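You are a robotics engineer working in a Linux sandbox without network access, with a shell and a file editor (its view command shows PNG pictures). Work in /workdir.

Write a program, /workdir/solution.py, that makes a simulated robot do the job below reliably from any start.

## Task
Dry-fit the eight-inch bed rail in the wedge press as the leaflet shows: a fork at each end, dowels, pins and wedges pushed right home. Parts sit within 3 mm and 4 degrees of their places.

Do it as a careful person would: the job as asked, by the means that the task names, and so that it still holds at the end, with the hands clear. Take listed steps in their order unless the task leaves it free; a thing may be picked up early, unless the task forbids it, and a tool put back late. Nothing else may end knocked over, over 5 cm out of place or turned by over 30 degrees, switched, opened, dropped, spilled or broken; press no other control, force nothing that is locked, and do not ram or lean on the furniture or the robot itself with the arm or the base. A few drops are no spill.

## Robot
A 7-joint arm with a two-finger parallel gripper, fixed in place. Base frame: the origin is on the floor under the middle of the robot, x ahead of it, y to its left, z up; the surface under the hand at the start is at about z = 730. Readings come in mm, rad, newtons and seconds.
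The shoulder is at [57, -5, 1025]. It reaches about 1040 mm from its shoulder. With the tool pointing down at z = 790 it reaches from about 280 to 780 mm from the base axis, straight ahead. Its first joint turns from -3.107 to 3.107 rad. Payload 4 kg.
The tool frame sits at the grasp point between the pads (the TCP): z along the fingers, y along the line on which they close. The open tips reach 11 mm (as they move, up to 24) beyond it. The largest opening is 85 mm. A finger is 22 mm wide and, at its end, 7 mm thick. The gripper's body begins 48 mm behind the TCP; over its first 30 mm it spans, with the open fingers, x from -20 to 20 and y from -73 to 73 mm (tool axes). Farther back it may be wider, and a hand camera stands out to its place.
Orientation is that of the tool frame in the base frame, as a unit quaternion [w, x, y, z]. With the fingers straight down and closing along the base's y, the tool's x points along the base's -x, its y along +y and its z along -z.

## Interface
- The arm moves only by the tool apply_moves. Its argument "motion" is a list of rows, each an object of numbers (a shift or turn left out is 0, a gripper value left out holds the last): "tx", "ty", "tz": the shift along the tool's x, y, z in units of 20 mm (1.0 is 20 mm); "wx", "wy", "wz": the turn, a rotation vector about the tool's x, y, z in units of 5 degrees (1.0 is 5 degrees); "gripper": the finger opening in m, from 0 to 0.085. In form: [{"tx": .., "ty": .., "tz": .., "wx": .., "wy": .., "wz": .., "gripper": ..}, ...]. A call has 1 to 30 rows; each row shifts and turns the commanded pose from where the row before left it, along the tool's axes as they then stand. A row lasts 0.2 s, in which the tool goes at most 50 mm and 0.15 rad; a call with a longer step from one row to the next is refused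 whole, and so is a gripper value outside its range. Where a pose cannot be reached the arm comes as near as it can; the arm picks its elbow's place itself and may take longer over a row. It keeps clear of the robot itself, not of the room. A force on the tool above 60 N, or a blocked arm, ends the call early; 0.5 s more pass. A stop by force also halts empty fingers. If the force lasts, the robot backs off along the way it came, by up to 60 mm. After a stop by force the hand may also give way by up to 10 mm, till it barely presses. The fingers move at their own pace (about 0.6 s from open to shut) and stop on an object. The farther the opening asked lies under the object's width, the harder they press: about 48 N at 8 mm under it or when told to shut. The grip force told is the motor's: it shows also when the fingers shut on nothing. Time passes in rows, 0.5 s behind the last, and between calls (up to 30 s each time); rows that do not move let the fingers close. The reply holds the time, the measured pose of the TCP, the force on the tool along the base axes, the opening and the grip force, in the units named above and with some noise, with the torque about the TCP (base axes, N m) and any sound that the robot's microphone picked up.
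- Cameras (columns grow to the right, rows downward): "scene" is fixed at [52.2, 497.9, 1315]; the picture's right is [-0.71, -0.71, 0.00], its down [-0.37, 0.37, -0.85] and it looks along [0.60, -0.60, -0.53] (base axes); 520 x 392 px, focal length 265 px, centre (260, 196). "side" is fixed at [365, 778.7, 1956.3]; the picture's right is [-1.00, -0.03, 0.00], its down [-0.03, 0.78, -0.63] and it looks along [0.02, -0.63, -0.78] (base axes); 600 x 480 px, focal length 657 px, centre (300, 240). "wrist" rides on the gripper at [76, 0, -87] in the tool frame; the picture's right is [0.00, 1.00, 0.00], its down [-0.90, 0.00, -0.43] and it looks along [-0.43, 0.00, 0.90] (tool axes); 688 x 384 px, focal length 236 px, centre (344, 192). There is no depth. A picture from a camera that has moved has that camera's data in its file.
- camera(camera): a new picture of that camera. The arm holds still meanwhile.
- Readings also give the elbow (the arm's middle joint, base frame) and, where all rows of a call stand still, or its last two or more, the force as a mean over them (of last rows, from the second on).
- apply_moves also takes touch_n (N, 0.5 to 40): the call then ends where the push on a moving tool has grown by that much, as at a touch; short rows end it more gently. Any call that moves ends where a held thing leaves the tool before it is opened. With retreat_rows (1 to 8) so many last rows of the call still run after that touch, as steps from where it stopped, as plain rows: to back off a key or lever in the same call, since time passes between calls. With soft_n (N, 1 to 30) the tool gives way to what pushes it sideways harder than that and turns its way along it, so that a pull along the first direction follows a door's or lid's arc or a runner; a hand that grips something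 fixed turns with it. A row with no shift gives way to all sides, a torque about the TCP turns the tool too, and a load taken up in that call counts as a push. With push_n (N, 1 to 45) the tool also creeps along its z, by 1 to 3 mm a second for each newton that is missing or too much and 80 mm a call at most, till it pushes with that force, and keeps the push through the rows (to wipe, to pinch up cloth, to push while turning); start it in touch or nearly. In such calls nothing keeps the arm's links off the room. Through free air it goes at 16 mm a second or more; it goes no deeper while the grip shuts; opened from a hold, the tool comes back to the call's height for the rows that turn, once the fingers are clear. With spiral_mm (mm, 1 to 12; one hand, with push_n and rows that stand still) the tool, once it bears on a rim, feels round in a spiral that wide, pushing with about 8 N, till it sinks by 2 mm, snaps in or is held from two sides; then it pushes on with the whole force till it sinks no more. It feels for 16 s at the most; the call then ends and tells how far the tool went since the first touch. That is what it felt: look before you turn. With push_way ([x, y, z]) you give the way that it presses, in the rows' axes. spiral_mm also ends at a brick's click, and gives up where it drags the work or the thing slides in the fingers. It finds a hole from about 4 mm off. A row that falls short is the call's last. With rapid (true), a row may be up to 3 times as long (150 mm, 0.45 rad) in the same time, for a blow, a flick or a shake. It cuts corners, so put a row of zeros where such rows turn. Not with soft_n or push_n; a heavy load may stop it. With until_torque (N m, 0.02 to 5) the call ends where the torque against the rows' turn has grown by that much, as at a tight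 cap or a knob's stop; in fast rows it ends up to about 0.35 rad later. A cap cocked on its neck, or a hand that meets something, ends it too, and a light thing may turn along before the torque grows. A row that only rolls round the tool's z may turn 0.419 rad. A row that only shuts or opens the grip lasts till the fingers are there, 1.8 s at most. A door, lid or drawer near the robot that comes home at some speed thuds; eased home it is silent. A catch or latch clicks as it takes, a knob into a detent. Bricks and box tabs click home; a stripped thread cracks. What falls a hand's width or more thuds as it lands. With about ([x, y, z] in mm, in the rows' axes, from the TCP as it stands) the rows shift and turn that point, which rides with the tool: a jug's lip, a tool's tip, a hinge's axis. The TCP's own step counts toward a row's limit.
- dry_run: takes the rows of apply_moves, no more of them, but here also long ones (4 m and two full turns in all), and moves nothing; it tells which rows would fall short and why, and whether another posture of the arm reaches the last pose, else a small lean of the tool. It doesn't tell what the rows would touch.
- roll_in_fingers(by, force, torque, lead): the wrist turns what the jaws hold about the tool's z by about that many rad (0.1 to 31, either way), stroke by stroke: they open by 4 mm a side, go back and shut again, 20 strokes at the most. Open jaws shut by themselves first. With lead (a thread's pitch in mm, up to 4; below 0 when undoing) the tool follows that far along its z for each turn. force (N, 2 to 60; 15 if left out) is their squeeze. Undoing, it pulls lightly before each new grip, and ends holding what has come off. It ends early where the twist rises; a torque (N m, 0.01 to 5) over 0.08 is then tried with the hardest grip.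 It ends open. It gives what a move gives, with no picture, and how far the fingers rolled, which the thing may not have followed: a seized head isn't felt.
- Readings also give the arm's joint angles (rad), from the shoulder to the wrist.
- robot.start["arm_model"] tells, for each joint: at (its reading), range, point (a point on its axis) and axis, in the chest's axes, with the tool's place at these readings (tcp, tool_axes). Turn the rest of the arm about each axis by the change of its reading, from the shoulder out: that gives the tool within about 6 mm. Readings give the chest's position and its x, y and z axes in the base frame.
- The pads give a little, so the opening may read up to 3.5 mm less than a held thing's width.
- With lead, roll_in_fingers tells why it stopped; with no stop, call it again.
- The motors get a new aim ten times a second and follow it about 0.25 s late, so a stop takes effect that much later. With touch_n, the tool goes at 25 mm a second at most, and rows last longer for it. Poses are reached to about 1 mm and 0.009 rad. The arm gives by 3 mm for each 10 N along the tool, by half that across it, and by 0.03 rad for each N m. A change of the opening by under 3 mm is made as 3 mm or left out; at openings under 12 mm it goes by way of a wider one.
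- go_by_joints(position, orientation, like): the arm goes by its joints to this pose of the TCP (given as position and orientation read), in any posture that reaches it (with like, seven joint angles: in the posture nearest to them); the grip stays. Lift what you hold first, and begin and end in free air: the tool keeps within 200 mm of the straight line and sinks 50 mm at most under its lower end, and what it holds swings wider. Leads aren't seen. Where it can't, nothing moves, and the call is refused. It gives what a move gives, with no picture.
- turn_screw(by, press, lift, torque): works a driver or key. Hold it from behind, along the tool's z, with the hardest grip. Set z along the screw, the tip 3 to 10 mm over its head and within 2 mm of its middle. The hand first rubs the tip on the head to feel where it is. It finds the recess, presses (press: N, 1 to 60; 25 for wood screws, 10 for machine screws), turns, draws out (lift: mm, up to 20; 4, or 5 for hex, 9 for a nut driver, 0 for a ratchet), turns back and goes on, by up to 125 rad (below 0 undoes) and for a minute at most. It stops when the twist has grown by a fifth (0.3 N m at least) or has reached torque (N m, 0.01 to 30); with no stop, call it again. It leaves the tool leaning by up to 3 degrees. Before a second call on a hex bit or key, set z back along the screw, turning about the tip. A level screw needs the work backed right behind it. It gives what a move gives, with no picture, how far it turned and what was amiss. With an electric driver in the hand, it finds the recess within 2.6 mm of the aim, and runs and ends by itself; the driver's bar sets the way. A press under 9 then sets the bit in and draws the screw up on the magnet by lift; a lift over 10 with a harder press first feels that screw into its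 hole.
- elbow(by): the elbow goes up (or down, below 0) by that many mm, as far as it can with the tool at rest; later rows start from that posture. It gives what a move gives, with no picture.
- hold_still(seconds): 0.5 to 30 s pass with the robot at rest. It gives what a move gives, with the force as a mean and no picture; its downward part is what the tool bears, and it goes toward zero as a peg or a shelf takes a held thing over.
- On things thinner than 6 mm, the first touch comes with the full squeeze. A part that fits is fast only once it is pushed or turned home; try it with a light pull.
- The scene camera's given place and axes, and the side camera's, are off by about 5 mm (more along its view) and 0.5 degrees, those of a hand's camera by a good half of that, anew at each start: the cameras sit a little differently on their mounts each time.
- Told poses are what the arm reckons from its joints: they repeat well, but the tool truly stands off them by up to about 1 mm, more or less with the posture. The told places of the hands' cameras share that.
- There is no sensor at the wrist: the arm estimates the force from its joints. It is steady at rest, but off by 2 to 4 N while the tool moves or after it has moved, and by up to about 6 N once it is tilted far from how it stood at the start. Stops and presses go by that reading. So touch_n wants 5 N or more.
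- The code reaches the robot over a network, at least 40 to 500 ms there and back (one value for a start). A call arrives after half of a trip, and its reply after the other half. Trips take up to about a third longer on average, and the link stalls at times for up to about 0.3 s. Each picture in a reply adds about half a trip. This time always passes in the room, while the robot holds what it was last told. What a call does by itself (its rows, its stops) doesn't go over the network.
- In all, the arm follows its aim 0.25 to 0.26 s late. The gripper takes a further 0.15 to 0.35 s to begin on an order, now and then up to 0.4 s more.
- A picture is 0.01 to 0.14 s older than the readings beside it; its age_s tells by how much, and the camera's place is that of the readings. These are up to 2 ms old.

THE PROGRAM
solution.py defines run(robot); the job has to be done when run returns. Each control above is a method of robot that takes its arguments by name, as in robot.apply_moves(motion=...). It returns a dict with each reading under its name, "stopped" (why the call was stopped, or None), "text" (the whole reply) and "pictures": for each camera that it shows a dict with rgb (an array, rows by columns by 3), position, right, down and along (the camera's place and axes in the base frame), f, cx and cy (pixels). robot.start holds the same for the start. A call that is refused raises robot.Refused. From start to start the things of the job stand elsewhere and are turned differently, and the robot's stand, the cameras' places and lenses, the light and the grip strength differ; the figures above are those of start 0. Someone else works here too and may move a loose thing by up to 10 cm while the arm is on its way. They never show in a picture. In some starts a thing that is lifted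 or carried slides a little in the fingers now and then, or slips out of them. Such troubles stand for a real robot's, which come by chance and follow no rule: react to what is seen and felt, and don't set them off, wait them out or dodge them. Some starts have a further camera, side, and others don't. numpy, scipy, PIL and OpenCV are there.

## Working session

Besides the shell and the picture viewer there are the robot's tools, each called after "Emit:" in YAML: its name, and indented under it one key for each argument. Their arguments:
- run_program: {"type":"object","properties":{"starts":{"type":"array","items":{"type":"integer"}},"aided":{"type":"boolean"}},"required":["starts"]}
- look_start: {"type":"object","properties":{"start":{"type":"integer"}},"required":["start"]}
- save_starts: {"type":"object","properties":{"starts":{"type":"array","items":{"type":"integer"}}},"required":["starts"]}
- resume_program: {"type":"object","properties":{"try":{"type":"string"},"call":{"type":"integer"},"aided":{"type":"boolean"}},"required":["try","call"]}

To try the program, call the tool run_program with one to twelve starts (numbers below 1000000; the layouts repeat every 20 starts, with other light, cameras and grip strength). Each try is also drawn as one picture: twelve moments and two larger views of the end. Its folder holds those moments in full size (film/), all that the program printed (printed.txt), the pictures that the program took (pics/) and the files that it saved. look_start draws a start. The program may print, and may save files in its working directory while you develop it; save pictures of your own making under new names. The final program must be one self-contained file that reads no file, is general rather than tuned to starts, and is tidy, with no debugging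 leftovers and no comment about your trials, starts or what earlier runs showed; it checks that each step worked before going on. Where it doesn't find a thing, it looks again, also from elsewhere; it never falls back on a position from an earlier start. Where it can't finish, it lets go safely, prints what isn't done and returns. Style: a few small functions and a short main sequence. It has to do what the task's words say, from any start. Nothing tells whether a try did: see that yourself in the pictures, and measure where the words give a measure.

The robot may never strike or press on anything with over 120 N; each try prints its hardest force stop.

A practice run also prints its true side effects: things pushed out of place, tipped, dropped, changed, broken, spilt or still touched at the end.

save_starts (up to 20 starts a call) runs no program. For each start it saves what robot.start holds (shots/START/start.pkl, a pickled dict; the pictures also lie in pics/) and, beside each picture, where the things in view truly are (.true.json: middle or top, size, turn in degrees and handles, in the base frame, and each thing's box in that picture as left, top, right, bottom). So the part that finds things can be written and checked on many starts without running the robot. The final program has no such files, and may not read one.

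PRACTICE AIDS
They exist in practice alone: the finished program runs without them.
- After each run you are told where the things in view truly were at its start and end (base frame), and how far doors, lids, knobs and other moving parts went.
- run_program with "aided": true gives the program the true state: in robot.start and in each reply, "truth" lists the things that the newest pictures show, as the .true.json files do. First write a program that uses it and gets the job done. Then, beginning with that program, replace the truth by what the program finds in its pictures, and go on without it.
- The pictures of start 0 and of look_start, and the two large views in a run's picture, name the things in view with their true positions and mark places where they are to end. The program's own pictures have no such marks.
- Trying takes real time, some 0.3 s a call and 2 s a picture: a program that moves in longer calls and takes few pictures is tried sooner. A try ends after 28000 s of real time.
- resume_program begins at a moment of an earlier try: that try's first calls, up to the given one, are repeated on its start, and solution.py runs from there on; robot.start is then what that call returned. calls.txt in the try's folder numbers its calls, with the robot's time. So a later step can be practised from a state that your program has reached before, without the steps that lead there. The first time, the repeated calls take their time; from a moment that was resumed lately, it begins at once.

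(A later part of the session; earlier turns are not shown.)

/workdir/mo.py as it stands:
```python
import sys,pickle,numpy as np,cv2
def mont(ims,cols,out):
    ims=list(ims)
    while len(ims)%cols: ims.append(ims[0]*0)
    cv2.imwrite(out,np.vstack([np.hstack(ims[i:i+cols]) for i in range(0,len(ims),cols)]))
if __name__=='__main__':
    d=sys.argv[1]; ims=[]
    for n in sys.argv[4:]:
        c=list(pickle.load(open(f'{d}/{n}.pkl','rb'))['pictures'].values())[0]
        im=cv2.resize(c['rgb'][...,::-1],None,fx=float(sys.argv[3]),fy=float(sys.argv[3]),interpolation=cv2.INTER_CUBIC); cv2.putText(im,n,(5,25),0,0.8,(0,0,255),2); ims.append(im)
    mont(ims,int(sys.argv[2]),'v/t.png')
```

```bash
cd /workdir; cat src/c_arm.py src/d_vision.py
```

```text
# ---------------------------------------------------------------- the arm

SHOULDER, UPPER_ARM, FOREARM, WRIST = np.array([60.0, 0.0, 1025.0]), 420.8, 314.4, 309.5


def bearing(place):
    return np.degrees(np.arctan2(place[1] - SHOULDER[1], place[0] - SHOULDER[0]))


def tool_angles(tool):
    """The yaw, tilt and lean of a tool pose, with the yaw unwrapped as the last joint turns."""
    x, y, z, w = Rotation.from_matrix((tool @ spin(x=180))[:3, :3]).as_quat()
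    yaw = np.degrees(2 * np.arctan2(z, w))
    lean, tilt, _ = unframe(spin(x=180) @ spin(z=-yaw) @ tool)[3:]
    return np.array([bearing(tool[:3, 3]) + wrap(yaw - bearing(tool[:3, 3])), tilt, lean])


def forearm(tool):
    """Elbow and wrist for this tool pose, or None if the joints don't reach it with ease."""
    to_wrist = tool[:3, 3] - WRIST * tool[:3, 2] - SHOULDER
    span = norm(to_wrist)
    if not 256 < span < 726 or norm(to_wrist[:2]) < 150:
        return None
    across = unit(np.cross((0, 0, 1), to_wrist))
    along = (span ** 2 + UPPER_ARM ** 2 - FOREARM ** 2) / (2 * span)
    elbow = unit(to_wrist) * along + np.cross(unit(to_wrist), across) * np.sqrt(UPPER_ARM ** 2 - along ** 2)
    lower = unit(to_wrist - elbow)
    hinge = np.cross(lower, tool[:3, 2])
    roll = np.degrees(np.arctan2(hinge @ tool[:3, 0], -hinge @ tool[:3, 1]))
    if hinge @ across < 0.12 or lower @ tool[:3, 2] < -0.39 or abs(roll) > 165:
        return None
    return SHOULDER + elbow, SHOULDER + to_wrist


def between(start, end, step, turn):
    """Tool poses after start up to end, at most step mm and turn degrees apart."""
    a, b = [np.r_[pose[:3, 3], tool_angles(pose)] for pose in (start, end)]
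    n = int(np.ceil(max(norm((b - a)[:3]) / step, norm((b - a)[3:]) / turn, 1e-3)))
    return [tool_pose(v[:3], *v[3:]) for v in np.linspace(a, b, n + 1)[1:]]


class Arm:
    """Moves the tool through poses, and keeps track of the pose that it was last told."""

    def __init__(self, robot):
        self.robot = robot
        self.reading, self.offset = robot.start, np.eye(4)
        self.aim = self.tool

    @property
    def tool(self):
        pose = frame(self.reading["position"])
        pose[:3, :3] = Rotation.from_quat(np.roll(self.reading["orientation"], -1)).as_matrix()
        return self.offset @ pose

    @property
    def opening(self):
        return self.reading["opening"]

    @property
    def force(self):
        return np.array(self.reading["wrist_force"])

    def register(self, offset):
        """Take this as the way from the told poses to the true ones."""
        self.aim, self.offset = offset @ inv(self.offset) @ self.aim, offset

    def follow(self, poses, **options):
        """Go through the poses, one a row. Tells whether the arm came through without a stop."""
        for first in range(0, len(poses), 30):
            rows, passed = [], [self.aim]
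            for pose in poses[first:first + 30]:
                row = np.round(unframe(inv(self.aim) @ pose) / (20, 20, 20, 5, 5, 5), 2)
                rows.append(dict(zip(("tx", "ty", "tz", "wx", "wy", "wz"), row.tolist())))
                passed += [self.aim @ frame(row[:3] * 20 * k, row[3:] * 5 * k) for k in np.linspace(0, 1, 41)[1:]]
                self.aim = passed[-1]
            self.reading = self.robot.apply_moves(motion=rows, **options)
            if self.reading["stopped"]:
                place = self.tool[:3, 3]
                self.aim = min(passed, key=lambda pose: norm(pose[:3, 3] - place))
                if norm(self.aim[:3, 3] - place) > 3:
                    self.aim = self.tool
                return False
        return True

    def move(self, *goals, step=30, turn=6.5, **options):
        """Go to the goals on straight lines."""
        legs = zip((self.aim,) + goals, goals)
        return self.follow([pose for a, b in legs for pose in between(a, b, step, turn)], **options)

    def settle(self):
        """In free air the tool stands at its aim, but for the arm's scatter."""
        miss = unframe(inv(self.aim) @ self.tool)
        print("        miss", miss) #D
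        self.aim = self.aim @ frame(*[v * (0.35 if norm(v) < usual else 1) for v, usual in ((miss[:3], 1.2), (miss[3:], 0.6))])

    def glide(self, *goals, **options):
        """Go through free air."""
        if not self.move(*goals, **options):
            raise Trouble(f"the arm was stopped on its way: {self.reading['stopped']}")
        self.settle()

    def shove(self, home, way, enough, limit):
        """Push toward home in small steps, and steer against the arm's sideways give. Gives the distance left.

        The push ends at the limit's force, or where less than enough is left and it meets a firm stop."""
        rest, left = self.force, (home - self.tool)[:3, 3] @ way
        for _ in range(30):
            aim = frame((3 - left) * way) @ home @ inv(self.tool) @ self.aim
            moved, before = self.move(aim, step=5), left
            force, left = (rest - self.force) @ way, (home - self.tool)[:3, 3] @ way
            print(f"  press {left:.1f}/{force:.0f}", moved, unframe(inv(home) @ self.tool), home[:3, :3].T @ (self.force - rest)) #D
            if not moved or force > limit or left < -4 or (left < enough and before - left < 1 and force > limit / 3):
                break
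        return left

    def set_fingers(self, opening):
        self.reading = self.robot.apply_moves(motion=[{"gripper": float(np.clip(opening, 0, 85)) / 1000}])

# ---------------------------------------------------------------- seeing

def resting_slack(pose, rise=0.4):
    """How far a thing on the bench may be off, along and about its own axes."""
    upright = np.abs(pose[2, :3]) > 0.8
    return np.r_[np.where(upright, rise, 10), np.where(upright, 10, 0.03)]


def camera_pose(picture):
    pose = frame(picture["position"])
    pose[:3, :3] = Rotation.from_matrix(np.c_[picture["right"], picture["down"], picture["along"]]).as_matrix()
    return pose


class View:
    """A picture of the hand camera, with the pose of the tool that it was taken from."""

    def __init__(self, picture, tool, opening):
        self.tool, self.focal = tool, picture["f"]
        self.centre = np.array([picture["cx"], picture["cy"]]) - 0.5
        self.light = cv2.GaussianBlur((picture["rgb"] / np.float32(255)) ** 2.2, (0, 0), 0.6)
        self.tones = np.log(self.light + 0.002) @ np.float32([[1, 0, 0], [-1, 1, 1], [0, -1, 0]])
        self.size = np.array(self.light.shape[1::-1])
        self.hand = Thing("hand", gripper_shape(round(opening)), pose=tool)

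    def pixels(self, points):
        """Where points that are given in the camera's frame lie in the picture."""
        return points[..., :2] / np.maximum(points[..., 2:], 1) * self.focal + self.centre

    def shows(self, points):
        pixels = self.pixels(points)
        return (points[:, 2] > 20) & np.all((pixels > 3) & (pixels < self.size - 4), 1)

    def sample(self, image, pixels, kind=cv2.INTER_LINEAR):
        return cv2.remap(image, pixels.astype(np.float32), None, kind, borderMode=cv2.BORDER_REPLICATE)

    def edges_near(self, pixels, normals, reach):
        """Offset and sharpness of the likeliest edge on the normal through each pixel."""
        steps = np.arange(-reach - 1, reach + 1.01, 0.5)
        lines = pixels[:, None] + steps[:, None] * normals[:, None]
        light = sum(self.sample(self.light, lines + k * normals[:, None, ::-1] * (1, -1), cv2.INTER_CUBIC)
                    for k in (-1, 0, 1)) / 3
        slope, contrast = [norm(v[:, 2:] - v[:, :-2], axis=2) for v in (light, 255 * np.abs(light) ** (1 / 2.2))]
        peaks = (slope[:, 1:-1] >= slope[:, :-2]) & (slope[:, 1:-1] > slope[:, 2:])
        merit = peaks * np.minimum(contrast[:, 1:-1], 30) * np.exp(-(steps[2:-2] / reach) ** 2)
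        rows, best = np.arange(len(pixels)), merit.argmax(1)
        a, b, c = (slope[rows, best + k] for k in range(3))
        offsets = steps[best + 2] + np.clip(0.25 * (a - c) / (a - 2 * b + c - 1e-9), -0.5, 0.5)
        return offsets, np.clip((contrast[rows, best + 1] - 4) / 14, 0, 1) * (merit.max(1) > 0)


class Sight:
    """Finds the things in views. It knows them all, as they hide each other."""

    def __init__(self, things, mount):
        self.things, self.told_mount, self.mount = things, mount, mount
        self.cast = np.zeros(3, np.float32)

    def in_camera(self, thing, view):
        return inv(view.tool @ self.mount) @ thing.pose_at(view.tool)

    def unhidden(self, points, view):
        """Which of these points in the camera's frame can be seen."""
        clear = view.shows(points)
        for thing in [view.hand] + [t for t in self.things if t.pose is not None]:
            back = inv(self.in_camera(thing, view))
            if clear.any():
                clear[clear] = ~thing.shape.hides(apply(back, points[clear]), back[:3, 3])
        return clear

    def visible_edges(self, thing, view):
        shape, pose = thing.shape, self.in_camera(thing, view)
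        rays = unit(inv(pose)[:3, 3] - shape.points)
        a, b = np.sum(rays * shape.faces_a, 1), np.sum(rays * shape.faces_b, 1)
        facing = np.flatnonzero(np.where(shape.sharp, np.maximum(a, b) > np.where(a == b, 0.25, 0.02), a * b < 0))
        return facing[self.unhidden(apply(pose, shape.points[facing]), view)]

    def measure(self, thing, view, chosen, reach, pivot):
        """For edge points: how they move with the thing and the mount, their offset, sharpness and length."""
        shape, pose = thing.shape, self.in_camera(thing, view)
        points = apply(pose, shape.points[chosen])
        pixels = view.pixels(points)
        along = (view.pixels(points + 0.1 * shape.tangents[chosen] @ pose[:3, :3].T) - pixels) * 10
        normals = unit(along)[:, ::-1] * (-1, 1)
        pull = np.c_[normals, -np.sum(normals * points[:, :2], 1) / points[:, 2]] * view.focal / points[:, 2:]
        own, arms = pull @ (pose @ pivot)[:3, :3], apply(inv(pivot), shape.points[chosen])
        moves = np.c_[own, np.radians(np.cross(arms, own)), -pull, np.radians(np.cross(pull, points))]
        return np.c_[moves, *view.edges_near(pixels, normals, reach), norm(along, axis=1) * shape.lengths[chosen]]

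    def refine(self, thing, views, slack, reaches=(6, 4, 2.5, 1.5, 1.5), mount_slack=1e-4):
        """Fit the thing's pose to the edges. Gives the share of them that is found, and their length."""
        start, mount, step = thing.pose if thing.grip is None else thing.grip, self.mount, np.zeros(12)
        pivot, stiffness = thing.pivot, np.diag(np.r_[slack * np.ones(6), mount_slack * np.ones(6)] ** -2.0)
        for turn, reach in enumerate(reaches):
            if turn % 3 == 0:
                seen = [(view, self.visible_edges(thing, view)) for view in views]
            rows = [self.measure(thing, view, chosen, reach, pivot) for view, chosen in seen if len(chosen)]
            if not rows:
                return 0.0, 0.0
            moves, (offsets, sharpness, lengths) = np.vstack(rows)[:, :12], np.vstack(rows)[:, 12:].T
            change = np.zeros(12)
            for scale in (2, 1, 0.5, 0.3):
                misses = (offsets - moves @ change) / (reach * scale)
                weighted = moves.T * sharpness * lengths / (1 + misses ** 2) ** 2 / (1.2 + lengths.sum() / 400)
                change = np.linalg.solve(weighted @ moves + stiffness, weighted @ offsets - stiffness @ step)
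            step += change
            thing.put(start @ pivot @ frame(step[:3], step[3:6]) @ inv(pivot))
            self.mount = mount @ frame(step[6:9], step[9:])
        found = np.minimum(2 * sharpness, 1) * (np.abs(offsets - moves @ change) < 0.7)
        return found @ lengths / lengths.sum(), lengths.sum()

    def balance(self, views):
        """Learn the colour cast and the brightness from the mat, the bluest wide area at the bench's height."""
        points, tones = np.mgrid[0:700:15, -700:400:15, BENCH_Z:BENCH_Z + 1].reshape(3, -1).T, []
        for view in views:
            seen = apply(inv(view.tool @ self.mount), points)
            columns, rows = view.pixels(seen[self.unhidden(seen, view)]).astype(int).T
            tones.append(view.tones[rows, columns])
        tones = np.vstack(tones)
        warmth = tones[:, 0] + tones[:, 1]
        self.cast = np.median(tones[warmth < np.percentile(warmth, 8) + 0.25], 0) - np.float32(MAT_TONE)

    def likeness(self, view, colour):
        """How well each pixel matches the colour."""
        (shaded, lit), tones = np.float32(colour), view.tones - self.cast
        expected = shaded + (lit - shaded) * np.clip((tones[..., 2:] - shaded[2]) / (lit[2] - shaded[2]), 0, 1)
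        spread = np.float32([0.1 + 0.06 * abs(shaded[0]), 0.1 + 0.04 * abs(shaded[1]), 0.35])
        return 1 / (1 + (np.sum(((tones - expected) / spread) ** 2, 2) / 5) ** 3)

    def open_pixels(self, view, sought):
        """The pixels that show neither the hand nor a known thing that may hide the one sought."""
        mask = np.ones(view.light.shape[:2], np.float32)
        for thing in [view.hand] + [t for t in self.things if t.pose is not None and t is not sought]:
            for solid in thing.shape.solids if thing.hides_others else ():
                corners = apply(self.in_camera(thing, view), solid.corners)
                if corners[:, 2].min() > 2:
                    cv2.fillConvexPoly(mask, cv2.convexHull(view.pixels(corners).astype(np.int32)), 0)
        return mask

    def colour_slices(self, thing, views, planes, cells):
        """On each plane: how well the views agree that the thing's colour is there."""
        totals = np.zeros((len(planes), cells[1], cells[0], 2), np.float32)
        for view in views:
            mask = self.open_pixels(view, thing)
            layers = np.dstack([mask * (1 - self.likeness(view, thing.colour)), mask])
            for total, plane in zip(totals, planes):
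                rays = (inv(view.tool @ self.mount) @ plane)[:3, [0, 1, 3]]
                warp = np.vstack([rays[:2] * view.focal + np.outer(view.centre, rays[2]), rays[2]])
                ahead = rays[2, 0] * np.arange(cells[0]) + rays[2, 1] * np.arange(cells[1])[:, None] + rays[2, 2] > 20
                total += ahead[..., None] * cv2.warpPerspective(
                    layers, warp, cells, flags=cv2.INTER_LINEAR | cv2.WARP_INVERSE_MAP)
        return np.clip((totals[..., 1] - 1.5 * totals[..., 0] + 0.1) / (totals[..., 1] + 0.3), 0, 1)

    def guesses(self, thing, views, ground, span, rest):
        """Poses on the ground, at most span from its origin, where the colour has the thing's outline."""
        body = thing.shape.painted
        corners = apply(rest, body.corners)
        radius, low, high = norm(corners[:, :2], axis=1).max(), corners[:, 2].min(), corners[:, 2].max()
        cell, heights = np.clip(radius / 14, 1.5, 4), low + (high - low) * np.array([0.05, 0.5, 0.93])
        half, n = np.ceil(np.divide(span, cell)).astype(int), int(radius / cell) + 5
        planes = [ground @ shift(*-half * cell, z) @ np.diag([cell, cell, 1, 1]) for z in heights]
        slices = self.colour_slices(thing, views, planes, tuple(2 * half + 1))
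        grid = np.mgrid[-n:n + 1, -n:n + 1][::-1].reshape(2, -1).T * cell
        gaps = [body.distance(apply(inv(rest), np.c_[grid, np.full(len(grid), z)])).reshape(2 * n + 1, -1)
                for z in heights]
        masks = [(gap < 0, (gap > cell) & (gap < 4 * cell)) for gap in gaps]
        kernels = [np.float32(inside / inside.sum() - ring / ring.sum()) for inside, ring in masks]
        found = []
        for yaw in np.linspace(0, 360, int(3.2 * radius / cell), endpoint=False):
            turn = cv2.getRotationMatrix2D((n, n), -yaw, 1)
            score = np.mean([cv2.filter2D(layer, -1, cv2.warpAffine(kernel, turn, kernel.shape))
                             for layer, kernel in zip(slices, kernels)], 0)
            peaks = np.argwhere((score >= cv2.dilate(score, np.ones((9, 9)))) & (score > max(0.12, 0.6 * score.max())))
            found += [(score[row, column], ground @ frame((*((column, row) - half) * cell, 0), (0, 0, yaw)) @ rest)
                      for row, column in peaks[np.argsort(-score[tuple(peaks.T)])[:4]]]
        return found

    def best_of(self, thing, views, poses, weights=None):
        """Fit the thing from each of these poses and keep the best fit. Gives its merit."""
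        results = [(0, None)]
        for thing.pose, weight in zip(poses, weights or np.ones(len(poses))):
            share, length = self.refine(thing, views, resting_slack(thing.pose, 2), (8, 6, 5, 4, 3, 2.5, 1.5, 1.5))
            results.append((weight * share * length / (length + 30), thing.pose))
        merit, thing.pose = max(results, key=lambda result: result[0])
        return merit

    def search(self, thing, views, ground, span, tries=6):
        """Set the thing to its likeliest pose on the ground. Gives the merit of that pose."""
        guesses = [guess for rest in thing.rests for guess in self.guesses(thing, views, ground, span, rest)]
        poses, weights, tried = [], [], []
        for score, pose in sorted(guesses, key=lambda guess: -guess[0]):
            corners = apply(pose, thing.shape.corners)
            if len(poses) < tries and all(
                    norm(corners[:, None] - other, axis=2).min(1).max() > 6 + thing.shape.radius / 8 for other in tried):
                poses, weights, tried = poses + [pose], weights + [score ** 0.25], tried + [corners]
        return self.best_of(thing, views, poses, weights)
```

```bash
cd /workdir; cat src/e_plan.py
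```

```text
# ---------------------------------------------------------------- planning

MARGINS = (20, 12, 6, 3)


def polar(tool):
    return np.r_[bearing(tool[:3, 3]), norm((tool[:3, 3] - SHOULDER)[:2]), tool[2, 3], tool_angles(tool)]


def from_polar(angle, radius, z, yaw, tilt=0, lean=0):
    return tool_pose(apply(frame((*SHOULDER[:2], z), (0, 0, angle)), (radius, 0, 0)), yaw, tilt, lean)


def raised(tool, z, upright=False):
    """The reachable pose at this height that is nearest to being straight over the tool."""
    angle, radius, _, yaw, tilt, lean = polar(tool)
    for r in np.linspace(radius, 430, int(abs(radius - 430) / 15) + 2):
        pose = from_polar(angle, r, z, yaw, *(() if upright else (tilt, lean)))
        if forearm(pose) is not None and forearm(shift(z=8) @ pose) is not None:
            break
    return pose


def arc(start, end):
    """Poses on a way round the robot, without the start."""
    a, b = polar(start), polar(end)
    return [from_polar(*v) for v in np.linspace(a, b, int(abs(b[0] - a[0]) / 15) + 2)[1:]]


class Space:
    """The room between obstacles, for the hand at some opening and what it holds."""

    def __init__(self, obstacles, opening, held=None):
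        self.obstacles, self.hand, self.held = obstacles, gripper_shape(round(opening)), held

    def gap(self, tool):
        """The least distance of the obstacles from the hand, the forearm and the held thing."""
        joints = forearm(tool)
        if joints is None:
            return -FAR
        bodies = [Thing("hand", self.hand, pose=tool), Thing("wrist", WRIST_SHAPE, pose=tool)]
        if self.held is not None:
            bodies.append(Thing(self.held.name, self.held.shape, pose=self.held.pose_at(tool)))
        link = np.linspace(*joints, 12)
        return min([body.gap(thing) for thing in self.obstacles for body in bodies]
                   + [thing.shape.distance(apply(inv(thing.pose), link)).min() - 50
                      for thing in self.obstacles if thing.shape in (PRESS, LEAFLET)])

    def clear(self, poses, margin):
        steps = [p for a, b in zip(poses, poses[1:]) for p in between(a, b, 14, 4)]
        return all(self.gap(pose) > margin for k in (7, 3, 5, 1, 6, 2, 4, 0) for pose in steps[k::8])

    def climb(self, tool, z, margin, upright=False):
        """A way from the tool up to this height, straight or after a step aside, or None."""
        least = min(margin, self.gap(tool) - 1)
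        steps = [(0, 0)] + list(itertools.product((25, 60), (180, 135, -135, 90, -90, 45, -45, 0)))
        for distance, angle in steps:
            aside = frame(apply(spin(z=bearing(tool[:3, 3]) + angle), (distance, 0, 0))) @ tool
            way = [tool, aside, raised(aside, z, upright)]
            if self.gap(way[-1]) > margin and self.clear(way, least):
                return way
        return None

    def route(self, start, goal, floor):
        """Poses that lead to the goal and cross over as low as may be, but not under the floor."""
        heights = np.arange(max(start[2, 3], goal[2, 3], floor), BENCH_Z + 500, 35)
        for margin, z, upright in itertools.product(MARGINS, heights, (False, True)):
            up = self.climb(start, z, margin, upright)
            down = up and self.climb(goal, z, margin, upright)
            if down and self.clear(up[-1:] + arc(up[-1], down[-1]), margin):
                return up + up[-1:] + arc(up[-1], down[-1]) + down[::-1]
        raise Trouble("there is no clear way for the arm")

    def cost(self, poses):
        """How awkward these poses are: tight, or with the last joint turned far."""
        gap = min(map(self.gap, poses)) if all(map(forearm, poses)) else -FAR
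        twist = abs(tool_angles(poses[0])[0] - bearing(poses[0][:3, 3]))
        return 3 * (8 - min(gap, 8)) + twist / 100 if gap > 1 else np.inf


Plan = collections.namedtuple("Plan", "cost part pose hold")


def best_hold(part, choices, seat, obstacles):
    """The plan that best suits where the part lies and its seat, or None.

    The plan's pose is the part's, turned so that the hold sets it into the seat as it is."""
    best = Plan(np.inf, part, None, None)
    for hold in choices:
        if hold.penalty >= best.cost:
            break
        at_pick, at_seat = Space(obstacles, hold.opening), Space(obstacles, hold.width + 8)
        picks = [at_pick.cost([tool, tool @ shift(z=-22), tool @ shift(z=-45), shift(z=45) @ tool])
                 for tool in (part.pose @ turn @ hold.tool for turn in part.turns)]
        if hold.penalty + min(picks) < best.cost:
            places = [at_seat.cost([pose @ turn @ hold.tool for pose in seat.path()]) for turn in seat.turns]
            cost, turn = hold.penalty + min(picks) + min(places), seat.turns[np.argmin(places)]
            if cost < best.cost:
                best = Plan(cost, part, part.pose @ part.turns[np.argmin(picks)] @ inv(turn),
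                            hold._replace(tool=turn @ hold.tool))
    return best if best.hold else None
```

```bash
cd /workdir; cat src/f_job.py; cat dev.py t1.py t2.py mk.sh lg.sh
```

```text
# ---------------------------------------------------------------- the job

PECKS = ((0, 0), (0.9, 0), (-0.9, 0), (0, 1.2), (0, -1.2), (1.8, 0), (-1.8, 0))


class Lost(Trouble):
    """A part is not where it was seen last."""


class Seat:
    """Where a part belongs on its base, and the shifts from there that lead to it: entry first, mouth last."""

    def __init__(self, kind, base, place, lead, turns=(np.eye(4), spin(z=180))):
        self.kind, self.base, self.place, self.lead, self.turns = kind, base, place, np.array(lead, float), turns
        self.way = -np.round(unit(self.lead[-1]))
        self.short, self.enough = {"dowel": (0, 10), "pin": (0, 20), "wedge": (20, 28)}.get(kind, (0, 2.5))
        self.part = None

    def pose(self, away=(0, 0, 0)):
        return self.base.pose @ frame(away) @ self.place

    @property
    def direction(self):
        return self.base.pose[:3, :3] @ self.way

    def path(self):
        return [self.pose(away) for away in self.lead] + [self.pose(-self.short * self.way)]

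    def offset(self, pose):
        """How a part at this pose stands off the seat, along and about the base's axes."""
        place = frame(self.place[:3, 3])
        return unframe(inv(self.base.pose @ place) @ pose @ inv(self.place) @ place)


def make_seats(press, wide):
    """The seats in the order of the leaflet."""
    fork_z = BASE_TOP + WIDE + NARROW - FORK_SLOT
    batten_z = fork_z + FORK_HEIGHT
    rolls = [spin(x=angle) for angle in (0, 15, -15)]
    return (
        [Seat("wide board", press, shift(z=BASE_TOP), [(0, 66, 62), (0, 0, 62), (0, 0, 44)])]
        + [Seat("dowel", wide, shift(x, 0, WIDE - 22), [(-np.sign(x) * 12, 0, 62), (0, 0, 28)]) for x in DOWEL_HOLES]
        + [Seat("narrow board", wide, shift(z=WIDE), [(0, 66, 42), (0, 0, 42), (0, 0, 28)])]
        + [Seat("fork", press, shift(a * FORK_X, 0, fork_z), [(-a * 30, 0, 115), (0, 0, 96)]) for a in BOTH]
        + [Seat("batten", press, shift(z=batten_z), [(0, 0, 85), (0, 0, 66)])]
        + [Seat("pin", press, frame((a * POST_X, POST_FRONT, PIN_Z), (0, 0, 90)), [(0, 100, 0), (0, 79, 0)], rolls)
           for a in BOTH]
        + [Seat("wedge", press, frame((a * POST_OUTER, 0, batten_z + BATTEN_HEIGHT), (0, 0, 90 - a * 90)),
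                [(a * 78, 0, 16), (a * 72, 0, 2)], [np.eye(4)]) for a in BOTH])


class Cell:
    """The robot with what it knows of the bench."""

    def __init__(self, robot):
        self.arm, self.parts = Arm(robot), make_parts()
        self.press, self.leaflet = Thing("press", PRESS, PINE), Thing("leaflet", LEAFLET)
        self.block, self.cradle = Thing("dowel block", DOWEL_BLOCK, BEECH), Thing("pin cradle", PIN_CRADLE, BEECH)
        self.room = [Thing("robot", ROBOT_COLUMN, pose=np.eye(4))]
        self.loose = [part for parts in self.parts.values() for part in parts]
        self.sight = Sight([self.press, self.leaflet, self.block, self.cradle] + self.loose,
                           inv(self.arm.tool) @ camera_pose(robot.start["pictures"]["wrist"]))
        self.seats = make_seats(self.press, self.parts["wide board"][0])
        self.held, self.sharpness = None, None

    def obstacles(self, *but):
        return [t for t in self.room + self.sight.things if t.pose is not None and t.grip is None and t not in but]

    def space(self):
        return Space(self.obstacles(), self.arm.opening, self.held)

    def look(self):
        """Take a picture, and learn from the press in it where the tool stands."""
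        picture = self.arm.robot.camera(camera="wrist")["pictures"]["wrist"]
        told = camera_pose(picture) @ inv(self.sight.told_mount)
        view = View(picture, told, self.arm.opening)
        if self.sharpness is not None:
            known = self.press.pose
            self.sight.refine(self.press, [view], np.repeat([0.4, 0.03], 3), (3, 2, 1.5))
            self.arm.register(known @ inv(self.press.pose))
            self.press.pose = known
            view.tool = view.hand.pose = self.arm.offset @ told
            print('        reg', unframe(inv(told) @ view.tool)) #D
        return view

    def travel(self, goal, floor=BENCH_Z + 170):
        self.arm.glide(*self.space().route(self.arm.aim, goal, floor))

    def views_from(self, poses):
        views = []
        for pose in poses:
            self.arm.glide(*arc(self.arm.aim, pose))
            views.append(self.look())
        return views

    def survey(self):
        """Find the press, calibrate the camera on it and find the other things round it."""
        sight, press = self.sight, self.press
        views = self.views_from([from_polar(angle, 380, BENCH_Z + 400, angle - 90, 15) for angle in (-80, -40, 0, 40)])
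        sight.balance(views)
        sight.search(press, views, shift(350, -150, BENCH_Z), (450, 600))
        if press.pose[:2, 1] @ (press.centre - SHOULDER)[:2] > 0:
            press.pose = press.pose @ spin(z=180)
        stands = [polar(press.pose @ tool_pose(place, yaw, tilt)) for place, yaw, tilt in (
            ((330, 40, 380), 0, 20), ((130, 0, 370), 0, 0), ((-130, 0, 370), 0, 0), ((0, 60, 370), -90, 0),
            ((130, 0, 370), 180, 0), ((-130, 0, 370), 180, 20), ((-380, 60, 350), 180, 10))]
        views += self.views_from([from_polar(angle, np.clip(r, 330, 560), *rest) for angle, r, *rest in stands])
        press.pose[2, 3] = BENCH_Z
        share, _ = sight.refine(press, views, np.array([10, 10, 0.03, 0.2, 0.2, 5]), (10, 8, 6, 5, 4, 3, 2.5, 1.5, 1.5),
                                np.repeat([3, 0.4], 3))
        if share < 0.5:
            raise Trouble("the press is not found")
        self.sharpness = share
        self.room += [Thing("bench", BENCH_AND_WALL, pose=press.pose), Thing("rack", RACK, pose=press.pose)]
        sight.best_of(self.leaflet, views, [press.pose @ shift(x, -80) for x in range(-520, -300, 12)])
        for thing in [self.block, self.cradle] + [part for part in self.loose if part.name != "dowel"]:
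            merit = sight.search(thing, views, press.pose @ shift(-50), (600, 300))
            print("  found", thing.name, round(merit / share, 2), unframe(inv(press.pose) @ thing.pose)) #D
            self.block.hides_others = self.cradle.hides_others = False
        for dowel, place in zip(self.parts["dowel"], DOWEL_SEATS):
            dowel.pose = self.block.pose @ frame(place)

    def sees(self, part, view):
        """Refit a part where it was seen last. Tells whether it is there, or None if the view can't tell."""
        before = part.pose
        share, length = self.sight.refine(part, [view], resting_slack(before, 0.2))
        print("   sees", self.arm.robot.n, part.name, round(share / self.sharpness, 2), round(length), unframe(inv(before) @ part.pose)) #D
        if share > 0.5 * self.sharpness and length > 20:
            return True
        part.pose = before
        return False if length > 20 else None

    def find(self, part):
        """Look for a part that is not where it was seen last."""
        place = apply(inv(self.press.pose), part.centre) * (1, 1, 0)
        self.travel(raised(self.arm.aim, BENCH_Z + 360, True))
        part.pose, views = None, []
        for x, y, yaw in ((70, 0, 0), (0, 60, -90), (-70, 0, 180)):
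            self.travel(raised(self.press.pose @ tool_pose(place + (x, y, 0), yaw), BENCH_Z + 360))
            views.append(self.look())
        merit = self.sight.search(part, views, self.press.pose @ frame(place), (170 + part.shape.radius,) * 2)
        print("  find", part.name, round(merit / self.sharpness, 2), part.pose is not None and unframe(inv(self.press.pose) @ part.pose)) #D
        if merit < 0.45 * self.sharpness:
            raise Trouble(f"the {part.name} is not found")

    def plan(self, seat):
        """Choose a part for the seat and a hold for it, or None."""
        parts = [part for part in self.parts[seat.kind] if not part.fitted]
        plans = (best_hold(part, part.holds, seat, self.obstacles(part)) for part in parts)
        if len(parts) > 2:
            return next(filter(None, plans), None)
        return min(filter(None, plans), key=lambda plan: plan.cost, default=None)

    def open_spots(self, part):
        """Seats on the open bench from where the part is easily gripped, the nearest first."""
        obstacles, parked = self.obstacles(part), copy.copy(part)
        here = apply(inv(self.press.pose), part.centre)[:2]
        for place in sorted(itertools.product(range(-520, 400, 40), range(-170, 180, 40)), key=lambda xy: norm(xy - here)):
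            for yaw in range(0, 360, 45):
                spot = Seat(part.name, self.press, frame((*place, 0), (0, 0, yaw)) @ shift(-part.shape.middle[0]),
                            [(0, 0, 40), (0, 0, 8)], part.turns)
                parked.pose = spot.pose()
                if (all(parked.gap(thing) > 28 for thing in obstacles if thing.name != "bench")
                        and min(Space(obstacles, 85).gap(parked.pose @ hold.tool @ shift(z=-20))
                                for hold in part.holds[:2]) > 15):
                    yield spot

    def plan_parking(self, part):
        for spot in itertools.islice(self.open_spots(part), 8):
            plan = best_hold(part, part.spare_holds, spot, self.obstacles(part))
            if plan:
                return spot, plan
        raise Trouble(f"the {part.name} can't be gripped")

    def take(self, plan):
        """Pick up a part."""
        arm, (_, part, part.pose, hold) = self.arm, plan
        print("  hold", part.name, round(plan.cost, 1), tool_angles(part.pose @ hold.tool), hold.opening) #D
        arm.set_fingers(hold.opening)
        near = part.pose @ hold.tool @ shift(z=-45)
        ways = (self.space().climb(near, max(near[2, 3] + 50, BENCH_Z + 170), margin) for margin in MARGINS)
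        self.travel(next(filter(None, ways), [near])[-1])
        if not self.sees(part, self.look()):
            raise Lost(part)
        self.travel(part.pose @ hold.tool @ shift(z=-45), 0)
        if not self.sees(part, self.look()):
            raise Lost(part)
        arm.move(part.pose @ hold.tool @ shift(z=-25), part.pose @ hold.tool, touch_n=10)
        if norm((arm.tool - part.pose @ hold.tool)[:3, 3]) < 3.5:
            arm.set_fingers(0)
        print("  shut", arm.opening, arm.reading["gripper_force"], arm.force) #D
        if not -4.5 < arm.opening - hold.width < 2:
            arm.set_fingers(hold.opening)
            arm.glide(arm.aim @ shift(z=-45))
            raise Lost(part)
        off = unframe(inv(self.look().tool) @ part.pose @ hold.tool)
        part.grip, part.hold, self.held = frame(off[:3] * (1, 0, 1), off[3:] * (0, 1, 0)) @ inv(hold.tool), hold, part
        arm.glide(shift(z=20) @ arm.aim, step=10)
        arm.glide(shift(z=25) @ arm.aim)
        self.check_grip()

    def check_grip(self):
        """See how the part sits in the fingers."""
        part, before = self.held, self.held.grip
        if self.arm.opening < part.hold.width - 4.5:
            raise Trouble(f"the {part.name} has slipped out")
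        view, pivot = self.look(), part.pivot
        free, _ = self.sight.refine(part, [view], np.array([2, 0.4, 3, 0.01, 3, 0.1]), (10, 8, 6, 4, 2.5, 1.5, 1.5))
        slid, part.grip = part.grip, before
        share, length = self.sight.refine(part, [view], np.array([0.2, 0.3, 0.2, 0.01, 0.05, 0.1]), (2.5, 1.5, 1.5))
        print("   grip", self.arm.robot.n, part.name, round(share, 2), round(length), unframe(inv(before @ pivot) @ part.grip @ pivot), 'free', round(free, 2), unframe(inv(before @ pivot) @ slid @ pivot), self.arm.opening) #D
        if free > share + 0.12:
            print("  SLID") #D
            part.grip = slid
        return view

    def park(self, part):
        """Move a part that is hemmed in to an open spot."""
        spot, plan = self.plan_parking(part)
        print("  PARK", part.name, spot.place[:2, 3]) #D
        self.take(plan)
        self.bring(spot)
        self.arm.move(self.tool_at(spot, (0, 0, -1)), step=2, touch_n=6)
        self.let_go()
        self.find(part)

    def tool_at(self, seat, away=(0, 0, 0)):
        """The tool pose that has the held part this far from its seat."""
        return seat.pose(away) @ inv(self.held.grip)

    def bring(self, seat):
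        """Carry the held part to the mouth of its seat."""
        arm = self.arm
        self.travel(self.tool_at(seat, seat.lead[0]))
        for away in seat.lead[1:]:
            self.check_grip()
            if not arm.move(self.tool_at(seat, away), touch_n=8):
                raise Trouble(f"the {seat.kind} met something on its way")
            arm.settle()

    def enter(self, seat):
        """Feel the held part into its seat, as far as it goes with ease."""
        arm, mouth = self.arm, seat.lead[-1]
        across, depth = np.eye(3)[seat.way == 0][::-1], -mouth @ seat.way - 6
        for peck in PECKS:
            view = self.check_grip()
            if seat.base is not self.press:
                self.sight.refine(seat.base, [view], np.array([0.5, 0.4, 0.1, 0.05, 0.02, 0.05]), (2.5, 1.5, 1.5))
            aside = peck @ across
            print("  mouth", seat.offset(view.tool @ self.held.grip) - np.r_[mouth, 0, 0, 0]) #D
            goal = self.tool_at(seat, mouth * (seat.way == 0) * 0.5 + aside * 0.5)
            if arm.move(self.tool_at(seat, mouth + aside), self.tool_at(seat, mouth + aside + 12 * seat.way), step=1.5, touch_n=8):
                arm.move(frame((2.5 - seat.short) * seat.direction) @ goal, touch_n=9)
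            left = (goal - arm.tool)[:3, 3] @ seat.direction
            print("  in", seat.kind, peck, seat.offset(arm.tool @ self.held.grip), arm.force, str(arm.reading["stopped"])[:20]) #D
            if seat.enough <= left < depth - 4:
                left = seat.short + arm.shove(frame(-seat.short * seat.direction) @ goal, seat.direction, seat.enough - seat.short, 24)
                arm.move(frame(-left * seat.direction) @ goal)
            if left < seat.enough:
                return
            arm.glide(self.tool_at(seat, mouth + aside))
        raise Trouble(f"the {seat.kind} doesn't go in")

    def let_go(self):
        arm, part = self.arm, self.held
        arm.set_fingers(part.hold.width + 8)
        part.pose, part.grip, self.held = arm.tool @ part.grip, None, None
        arm.glide(arm.aim @ shift(z=-30))

    def plan_poke(self, seat):
        """The best tool pose at which the shut fingers touch the back of the part when it is home."""
        back, way = apply(seat.pose(), seat.part.back), seat.direction
        along = way if seat.way[2] == 0 else self.press.pose[:3, 0]
        space, pokes = Space(self.obstacles(seat.part), 0), []
        for side, tilt in itertools.product(BOTH, range(-25, 26, 5)):
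            yaw, slope = np.degrees(np.arctan2(side * along[1], side * along[0])), np.tan(np.radians(side * tilt))
            if seat.way[2]:
                poke = tool_pose(back, yaw, tilt) @ shift(z=-finger_reach(0) - 3 * abs(slope))
            else:
                poke = tool_pose(back + 15 * (way * min(0, slope) - (0, 0, 1)), yaw, tilt) @ shift(-11.3 * side, 0, -finger_reach(0))
            cost = space.cost([poke, frame(-(seat.enough + 6) * way) @ poke])
            pokes.append((cost + abs(tilt) + abs(tool_angles(poke) - tool_angles(self.arm.aim))[0] / 60, poke))
        print("  poke", min(p[0] for p in pokes), tool_angles(inv(self.press.pose) @ min(pokes, key=lambda choice: choice[0])[1])) #D
        return min(pokes, key=lambda choice: choice[0])[1]

    def press_home(self, seat):
        """Push the part home with the shut fingers."""
        arm, part, way = self.arm, seat.part, seat.direction
        poke, left = self.plan_poke(seat), -seat.offset(part.pose)[:3] @ seat.way
        arm.set_fingers(0)
        self.travel(frame(-(left + 7) * way) @ poke, 0)
        for _ in range(4):
            arm.move(frame(-(min(left, 6) + 1 if seat.short else left + 1) * way) @ poke, step=5)
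            left = arm.shove(poke, way, 2.5, 50 if seat.way[2] else 24)
            arm.move(frame(-(max(left, 0) + 8) * way) @ poke)
            arm.settle()
            if left < 2.5:
                break
        arm.glide(shift(z=30) @ arm.aim)
        part.pose = frame(-max(left, 0) * way) @ seat.pose()

    def check_seat(self, seat):
        part = seat.part
        share, length = self.sight.refine(part, [self.look()], np.array([2, 1, 0.4, 0.1, 0.3, 0.3]))
        print("  seated", self.arm.robot.n, part.name, round(share, 2), round(length), seat.offset(part.pose)) #D
        if part.name != "wide board":
            part.pose = seat.pose()

    def complete(self, seat):
        for _ in range(6):
            try:
                if self.held is None:
                    plan = self.plan(seat)
                    if plan is None:
                        self.park(next(part for part in self.parts[seat.kind] if not part.fitted))
                        continue
                    self.take(plan)
                seat.part = self.held
                self.bring(seat)
                self.enter(seat)
                break
            except Lost as lost:
                print("  TROUBLE lost", self.arm.robot.n, lost.args[0].name) #D
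                self.find(lost.args[0])
            except Trouble as trouble:
                print("  TROUBLE", self.arm.robot.n, trouble, self.arm.opening) #D
                part = self.held
                if part is not None and self.arm.opening < part.hold.width - 4.5:
                    part.pose, part.grip, self.held = self.arm.tool @ part.grip, None, None
                    self.find(part)
        else:
            raise Trouble(f"the {seat.kind} is not fitted")
        self.let_go()
        seat.part.fitted = True
        if seat.kind in ("dowel", "pin", "wedge"):
            self.press_home(seat)
        self.check_seat(seat)

VERB=False
import re,pickle,json,time,os,copy,traceback
np.set_printoptions(precision=2,suppress=True,linewidth=200)
class Tap:
    def __init__(s,robot,n=0): s.r=robot; s.n=n; s.start=robot.start; s.Refused=robot.Refused; s.log=[]
    def __getattr__(s,k):
        f=getattr(s.r,k)
        def g(**a):
            r=f(**a); s.n+=1; s.last=r
            if k=='apply_moves':
                t=[l for l in r['text'].split('\n') if l and not re.match(r'(time_s|position|orientation|wrist_|opening|gripper_force|joint angles|elbow|chest)',l)]
                t=' | '.join(t)
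                if t and (VERB or re.search('short|reach|limit|thud|click|sound|block|left the',t)): print('  TEXT',s.n,t[:400],np.array(r['joint angles']))
            return r
        return g
def state(c):
    return dict(mount=c.sight.mount,told=c.sight.told_mount,cast=c.sight.cast,sharp=c.sharpness,aim=c.arm.aim,offset=c.arm.offset,reading={k:v for k,v in c.arm.reading.items() if k!='pictures'},
        things=[{k:(list(v) if k=='hold' and v else v) for k,v in t.__dict__.items() if k in('pose','grip','fitted','hides_others','hold')} for t in c.sight.things],
        seats=[(None if s.part is None else c.loose.index(s.part),None) for s in c.seats],n=c.arm.robot.n)
def restore(c,d):
    c.sight.mount,c.sight.told_mount,c.sight.cast,c.sharpness,c.arm.aim,c.arm.offset,c.arm.reading=[d[k] for k in('mount','told','cast','sharp','aim','offset','reading')]
    for t,x in zip(c.sight.things,d['things']): t.__dict__.update(x)
    for s,(i,turn) in zip(c.seats,d['seats']): s.part=None if i is None else c.loose[i]
    c.held=next((t for t in c.loose if t.grip is not None),None)
    c.room+=[Thing("bench",BENCH_AND_WALL,pose=c.press.pose),Thing("rack",RACK,pose=c.press.pose)]
    for t in c.loose:
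        if isinstance(t.hold,list): t.hold=Hold(*t.hold)
def mark(c,name):
    pickle.dump(state(c),open(f'state_{name}.pkl','wb')); print(f'== {name} call {c.arm.robot.n} t={c.arm.reading.get("time_s")} cpu={time.process_time():.0f}',flush=True)
_look=Cell.look
def look(c):
    v=_look(c); n=c.arm.robot.n
    pickle.dump((c.arm.robot.last['pictures']['wrist'],v.tool,state(c)),open(f'look_{n:04d}.pkl','wb')); return v
Cell.look=look
def begin(robot,path=None):
    if path is None: return Cell(Tap(robot))
    d=pickle.load(open(path,'rb')); d=d[2] if isinstance(d,tuple) else d; t=Tap(robot,d['n']); t.start=dict(d['reading'],pictures={'wrist':dict(position=(0,0,0),right=(1,0,0),down=(0,1,0),along=(0,0,1))}); c=Cell(t); restore(c,d); return c
TN={'wide cherry board':'wide board','narrow cherry board':'narrow board','shouldered batten':'batten','walnut fork':'fork','steel pin':'pin','red wedge':'wedge','fluted dowel':'dowel'}
_look2=Cell.look
def look(c):
    v=_look2(c); tr=c.arm.robot.last.get('truth')
    if tr and c.sharpness is not None and all(p.pose is not None for p in c.parts['dowel']):
        tr=tr['things'] if isinstance(tr,dict) else tr
        for t in tr:
            k=TN.get(t['name'])
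            if not k: continue
            cand=[(np.array(t['centre'])-apply(p.pose_at(v.tool),p.shape.middle),p) for p in c.parts[k] if p.pose is not None]
            if not cand: print('   TRUE lost',t); continue
            d,p=min(cand,key=lambda x:norm(x[0]))
            if p.grip is not None: print('   true held',c.arm.robot.n,k,v.tool[:3,:3].T@d,'tilt',t['tilt'])
            elif norm(d)>4: print('   TRUE off',c.arm.robot.n,k,d,t['yaw'],t['tilt'],t['foot_top_z'])
    return v
Cell.look=look
def run(robot):
    c=begin(robot); c.survey(); mark(c,0); print('sharp',c.sharpness)
    try:
        for i,s in enumerate(c.seats):
            c.complete(s); mark(c,i+1)
    except Trouble as t: print('GAVE UP',t); mark(c,'x')
    for i in range(12): print('.'*100)
def run(robot):
    c=begin(robot,'/workdir/runs/022_start34/look_0041.pkl'); a=c.arm; seat=c.seats[0]; c.check_grip()
    for z in (44,41,39,37,35,33,30,27):
        a.move(c.tool_at(seat,(0,0,z)),step=1.5,touch_n=8)
        t=[t for t in a.robot.camera(camera='wrist')['truth'] if 'wide' in t['name']][0]
        print(z,seat.offset(a.tool@c.held.grip),a.force,np.array(a.reading['wrist_torque']),t['centre'],t['yaw'],t['tilt'],t['foot_top_z'],np.array(a.reading['joint angles']))
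    c.check_grip()
cd /workdir; cat src/*.py dev.py ${1:-t1.py} > solution.py; python -c "import solution"
# compact log: lg.sh rundir
grep -E "^  (press|in |seated|TROUBLE|find|SLID|PARK)|^GAVE|Error|Traceback|TRUE" $1/printed.txt | sed 's/  */ /g; s/\[ /[/g' | awk '/^ press/{printf "%s%s ", $2,($3=="False"?"!":""); next} /^ in /{sub(/\] \[.*/,"]"); printf "%s ", $0; next} /TRUE/{k=$4 $5 $6 $7; if(!(k in S)){S[k]=1; print}; next} {print}' | cut -c1-${2:-330}
```

```bash
cd /workdir; grep -h TEXT runs/022_*/printed.txt | cut -c1-330 | sort -k3 | awk '{k=$3 $4 $5 $6 $7 $8 $9; if(!(k in S)){S[k]=1; print}}' | head -30; cat sh.py off.py
```

```text
# usage: sh.py run scale cols crop(x0,y0,x1,y1) n...
import glob,pickle,sys
for f in sorted(glob.glob('/workdir/src/*.py')): exec(open(f).read())
exec(open('/workdir/dev.py').read())
from mo import mont
class R: Refused=Exception; start=dict(position=(0,0,0),orientation=(1,0,0,0),pictures={'wrist':dict(position=(0,0,0),right=(1,0,0),down=(0,1,0),along=(0,0,1))})
def get(run,n):
    p,tool,d=pickle.load(open(glob.glob(f'/workdir/runs/{run}/look_{int(n):04d}.pkl')[0],'rb')); c=Cell(Tap(R)); restore(c,d); return c,View(p,tool,c.arm.opening),p
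def draw(c,v,p,sc,crop,dots=True):
    im=cv2.resize(p['rgb'][...,::-1],None,fx=sc,fy=sc,interpolation=cv2.INTER_CUBIC); si=c.sight
    for t in si.things:
        if t.pose is None or not dots: continue
        for q in v.pixels(apply(si.in_camera(t,v),t.shape.points[si.visible_edges(t,v)])): cv2.circle(im,tuple((((q+.5)*sc-.5)*16).astype(int)),9,(0,255,0) if t.grip is None else (255,0,255),-1,cv2.LINE_AA,4)
    return im[int(crop[1]*sc):int(crop[3]*sc),int(crop[0]*sc):int(crop[2]*sc)].copy()
if __name__=='__main__':
    ims=[]
    for n in sys.argv[5:]:
        im=draw(*get(sys.argv[1],n.rstrip('r')),float(sys.argv[2]),eval(sys.argv[4]),n[-1]!='r'); cv2.putText(im,n,(5,25),0,0.8,(0,0,255),2); ims.append(im)
    mont(ims,int(sys.argv[3]),'/workdir/v/t.png')
import glob,pickle,json,time,sys
for f in sorted(glob.glob('/workdir/src/[a-d]_*.py')): exec(open(f).read())
from mo import mont
np.set_printoptions(precision=2,suppress=True,linewidth=200)
def true_press(things):
    b=[t for t in things if t['name']=='wide cherry board'][0]
    return frame((b['centre'][0],b['centre'][1],730),(0,0,b['yaw']+90))@shift(-361.2,-22,0)
def tool_of(r):
    T=frame(r['position']); T[:3,:3]=Rotation.from_quat(np.roll(r['orientation'],-1)).as_matrix(); return T
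def truth(s):
    T={}
    for c in ('side','scene','wrist'):
        try:
            for t in json.load(open(f'/workdir/shots/{s}/pics/000_{c}.true.json'))['things']: T[(t['name'],tuple(t['centre']))]=t
        except FileNotFoundError: pass
    return list(T.values())
SH={'wide cherry board':WIDE_BOARD,'narrow cherry board':NARROW_BOARD,'shouldered batten':BATTEN,'walnut fork':FORK,'steel pin':PIN,'red wedge':WEDGE,'fluted dowel':DOWEL}
def true_pose(t):
    sh=SH[t['name']]; return frame(t['centre'],(0,0,t['yaw']+(-90 if sh is PIN else 0)))@frame(-sh.middle)
def load(s):
    st=pickle.load(open(f'/workdir/shots/{s}/start.pkl','rb')); M=inv(tool_of(st))@camera_pose(st['pictures']['wrist'])
    V=pickle.load(open(sorted(glob.glob(f'/workdir/runs/00[89]_start{s}/views.pkl'))[-1],'rb'))
    return [View(p,camera_pose(p)@inv(M),85) for p,r in V],M
def true_things(s):
    tr=truth(s); P=true_press(tr)
    th=[Thing('press',PRESS,pose=P),Thing('block',DOWEL_BLOCK,pose=P@shift(-325.3,147.1)),Thing('cradle',PIN_CRADLE,pose=P@shift(-305.2,17))]
    for t in tr:
        T=true_pose(t)
        if t['name']=='steel pin' and T[:3,0]@P[:3,1]<0: T=frame(t['centre'],(0,0,t['yaw']+90))@frame(-PIN.middle)
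        th.append(Thing(t['name'],SH[t['name']],pose=T))
    return th
def overlay(si,v,things,sc=2):
    im=cv2.resize((np.clip(v.light,0,1)**(1/2.2)*255).astype(np.uint8)[...,::-1],None,fx=sc,fy=sc,interpolation=cv2.INTER_CUBIC)
    for t in things:
        if t.pose is None: continue
        i=si.visible_edges(t,v)
        for p in v.pixels(apply(si.in_camera(t,v),t.shape.points[i])): cv2.circle(im,tuple((((p+.5)*sc-.5)*16).astype(int)),10,(0,255,0),-1,cv2.LINE_AA,4)
    return im
```

```bash
cd /workdir; ls runs | tail -30; grep -rh -i "reach" runs/02[2-5]_*/printed.txt | cut -c1-400 | head; ls runs/022_start21 | head -20; grep -h -i "reach\|short" runs/022_start21/calls.txt | head -5 | cut -c1-400
```

```text
009_start12
009_start13
009_start14
009_start15
009_start16
009_start17
009_start18
009_start19
010_start0
011_start0
012_start0
013_start0
014_start0
015_start0
016_start0
017_start0
018_start0
019_start0
020_start21
020_start26
020_start34
020_start37
021_start37
022_start21
022_start26
022_start34
022_start37
023_start21
024_start21
025_start34
  TEXT 307 out of reach, approached as far as the arm can: row 11 (row 11: joint 1 at its end (1 is at the shoulder); short by 6.0 mm and 0.017 rad) | joints allow a turn about the tool's z of: [2.094, -4.014] | stops so far: 2, the hardest at 60 N [-3.06 -0.77 -1.53  1.3  -0.43  1.55 -0.98]
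  TEXT 308 out of reach, approached as far as the arm can: row 1 (row 1: joint 1 at its end (1 is at the shoulder); short by 10.0 mm and 0.017 rad) | joints allow a turn about the tool's z of: [2.094, -4.014] | stops so far: 2, the hardest at 60 N [-3.06 -0.72 -1.62  1.35 -0.36  1.46 -1.03]
calls.txt
film
film.png
look_0002.pkl
look_0004.pkl
look_0006.pkl
look_0008.pkl
look_0010.pkl
look_0012.pkl
look_0014.pkl
look_0016.pkl
look_0018.pkl
look_0020.pkl
look_0022.pkl
look_0026.pkl
look_0028.pkl
look_0031.pkl
look_0034.pkl
look_0037.pkl
look_0039.pkl
```

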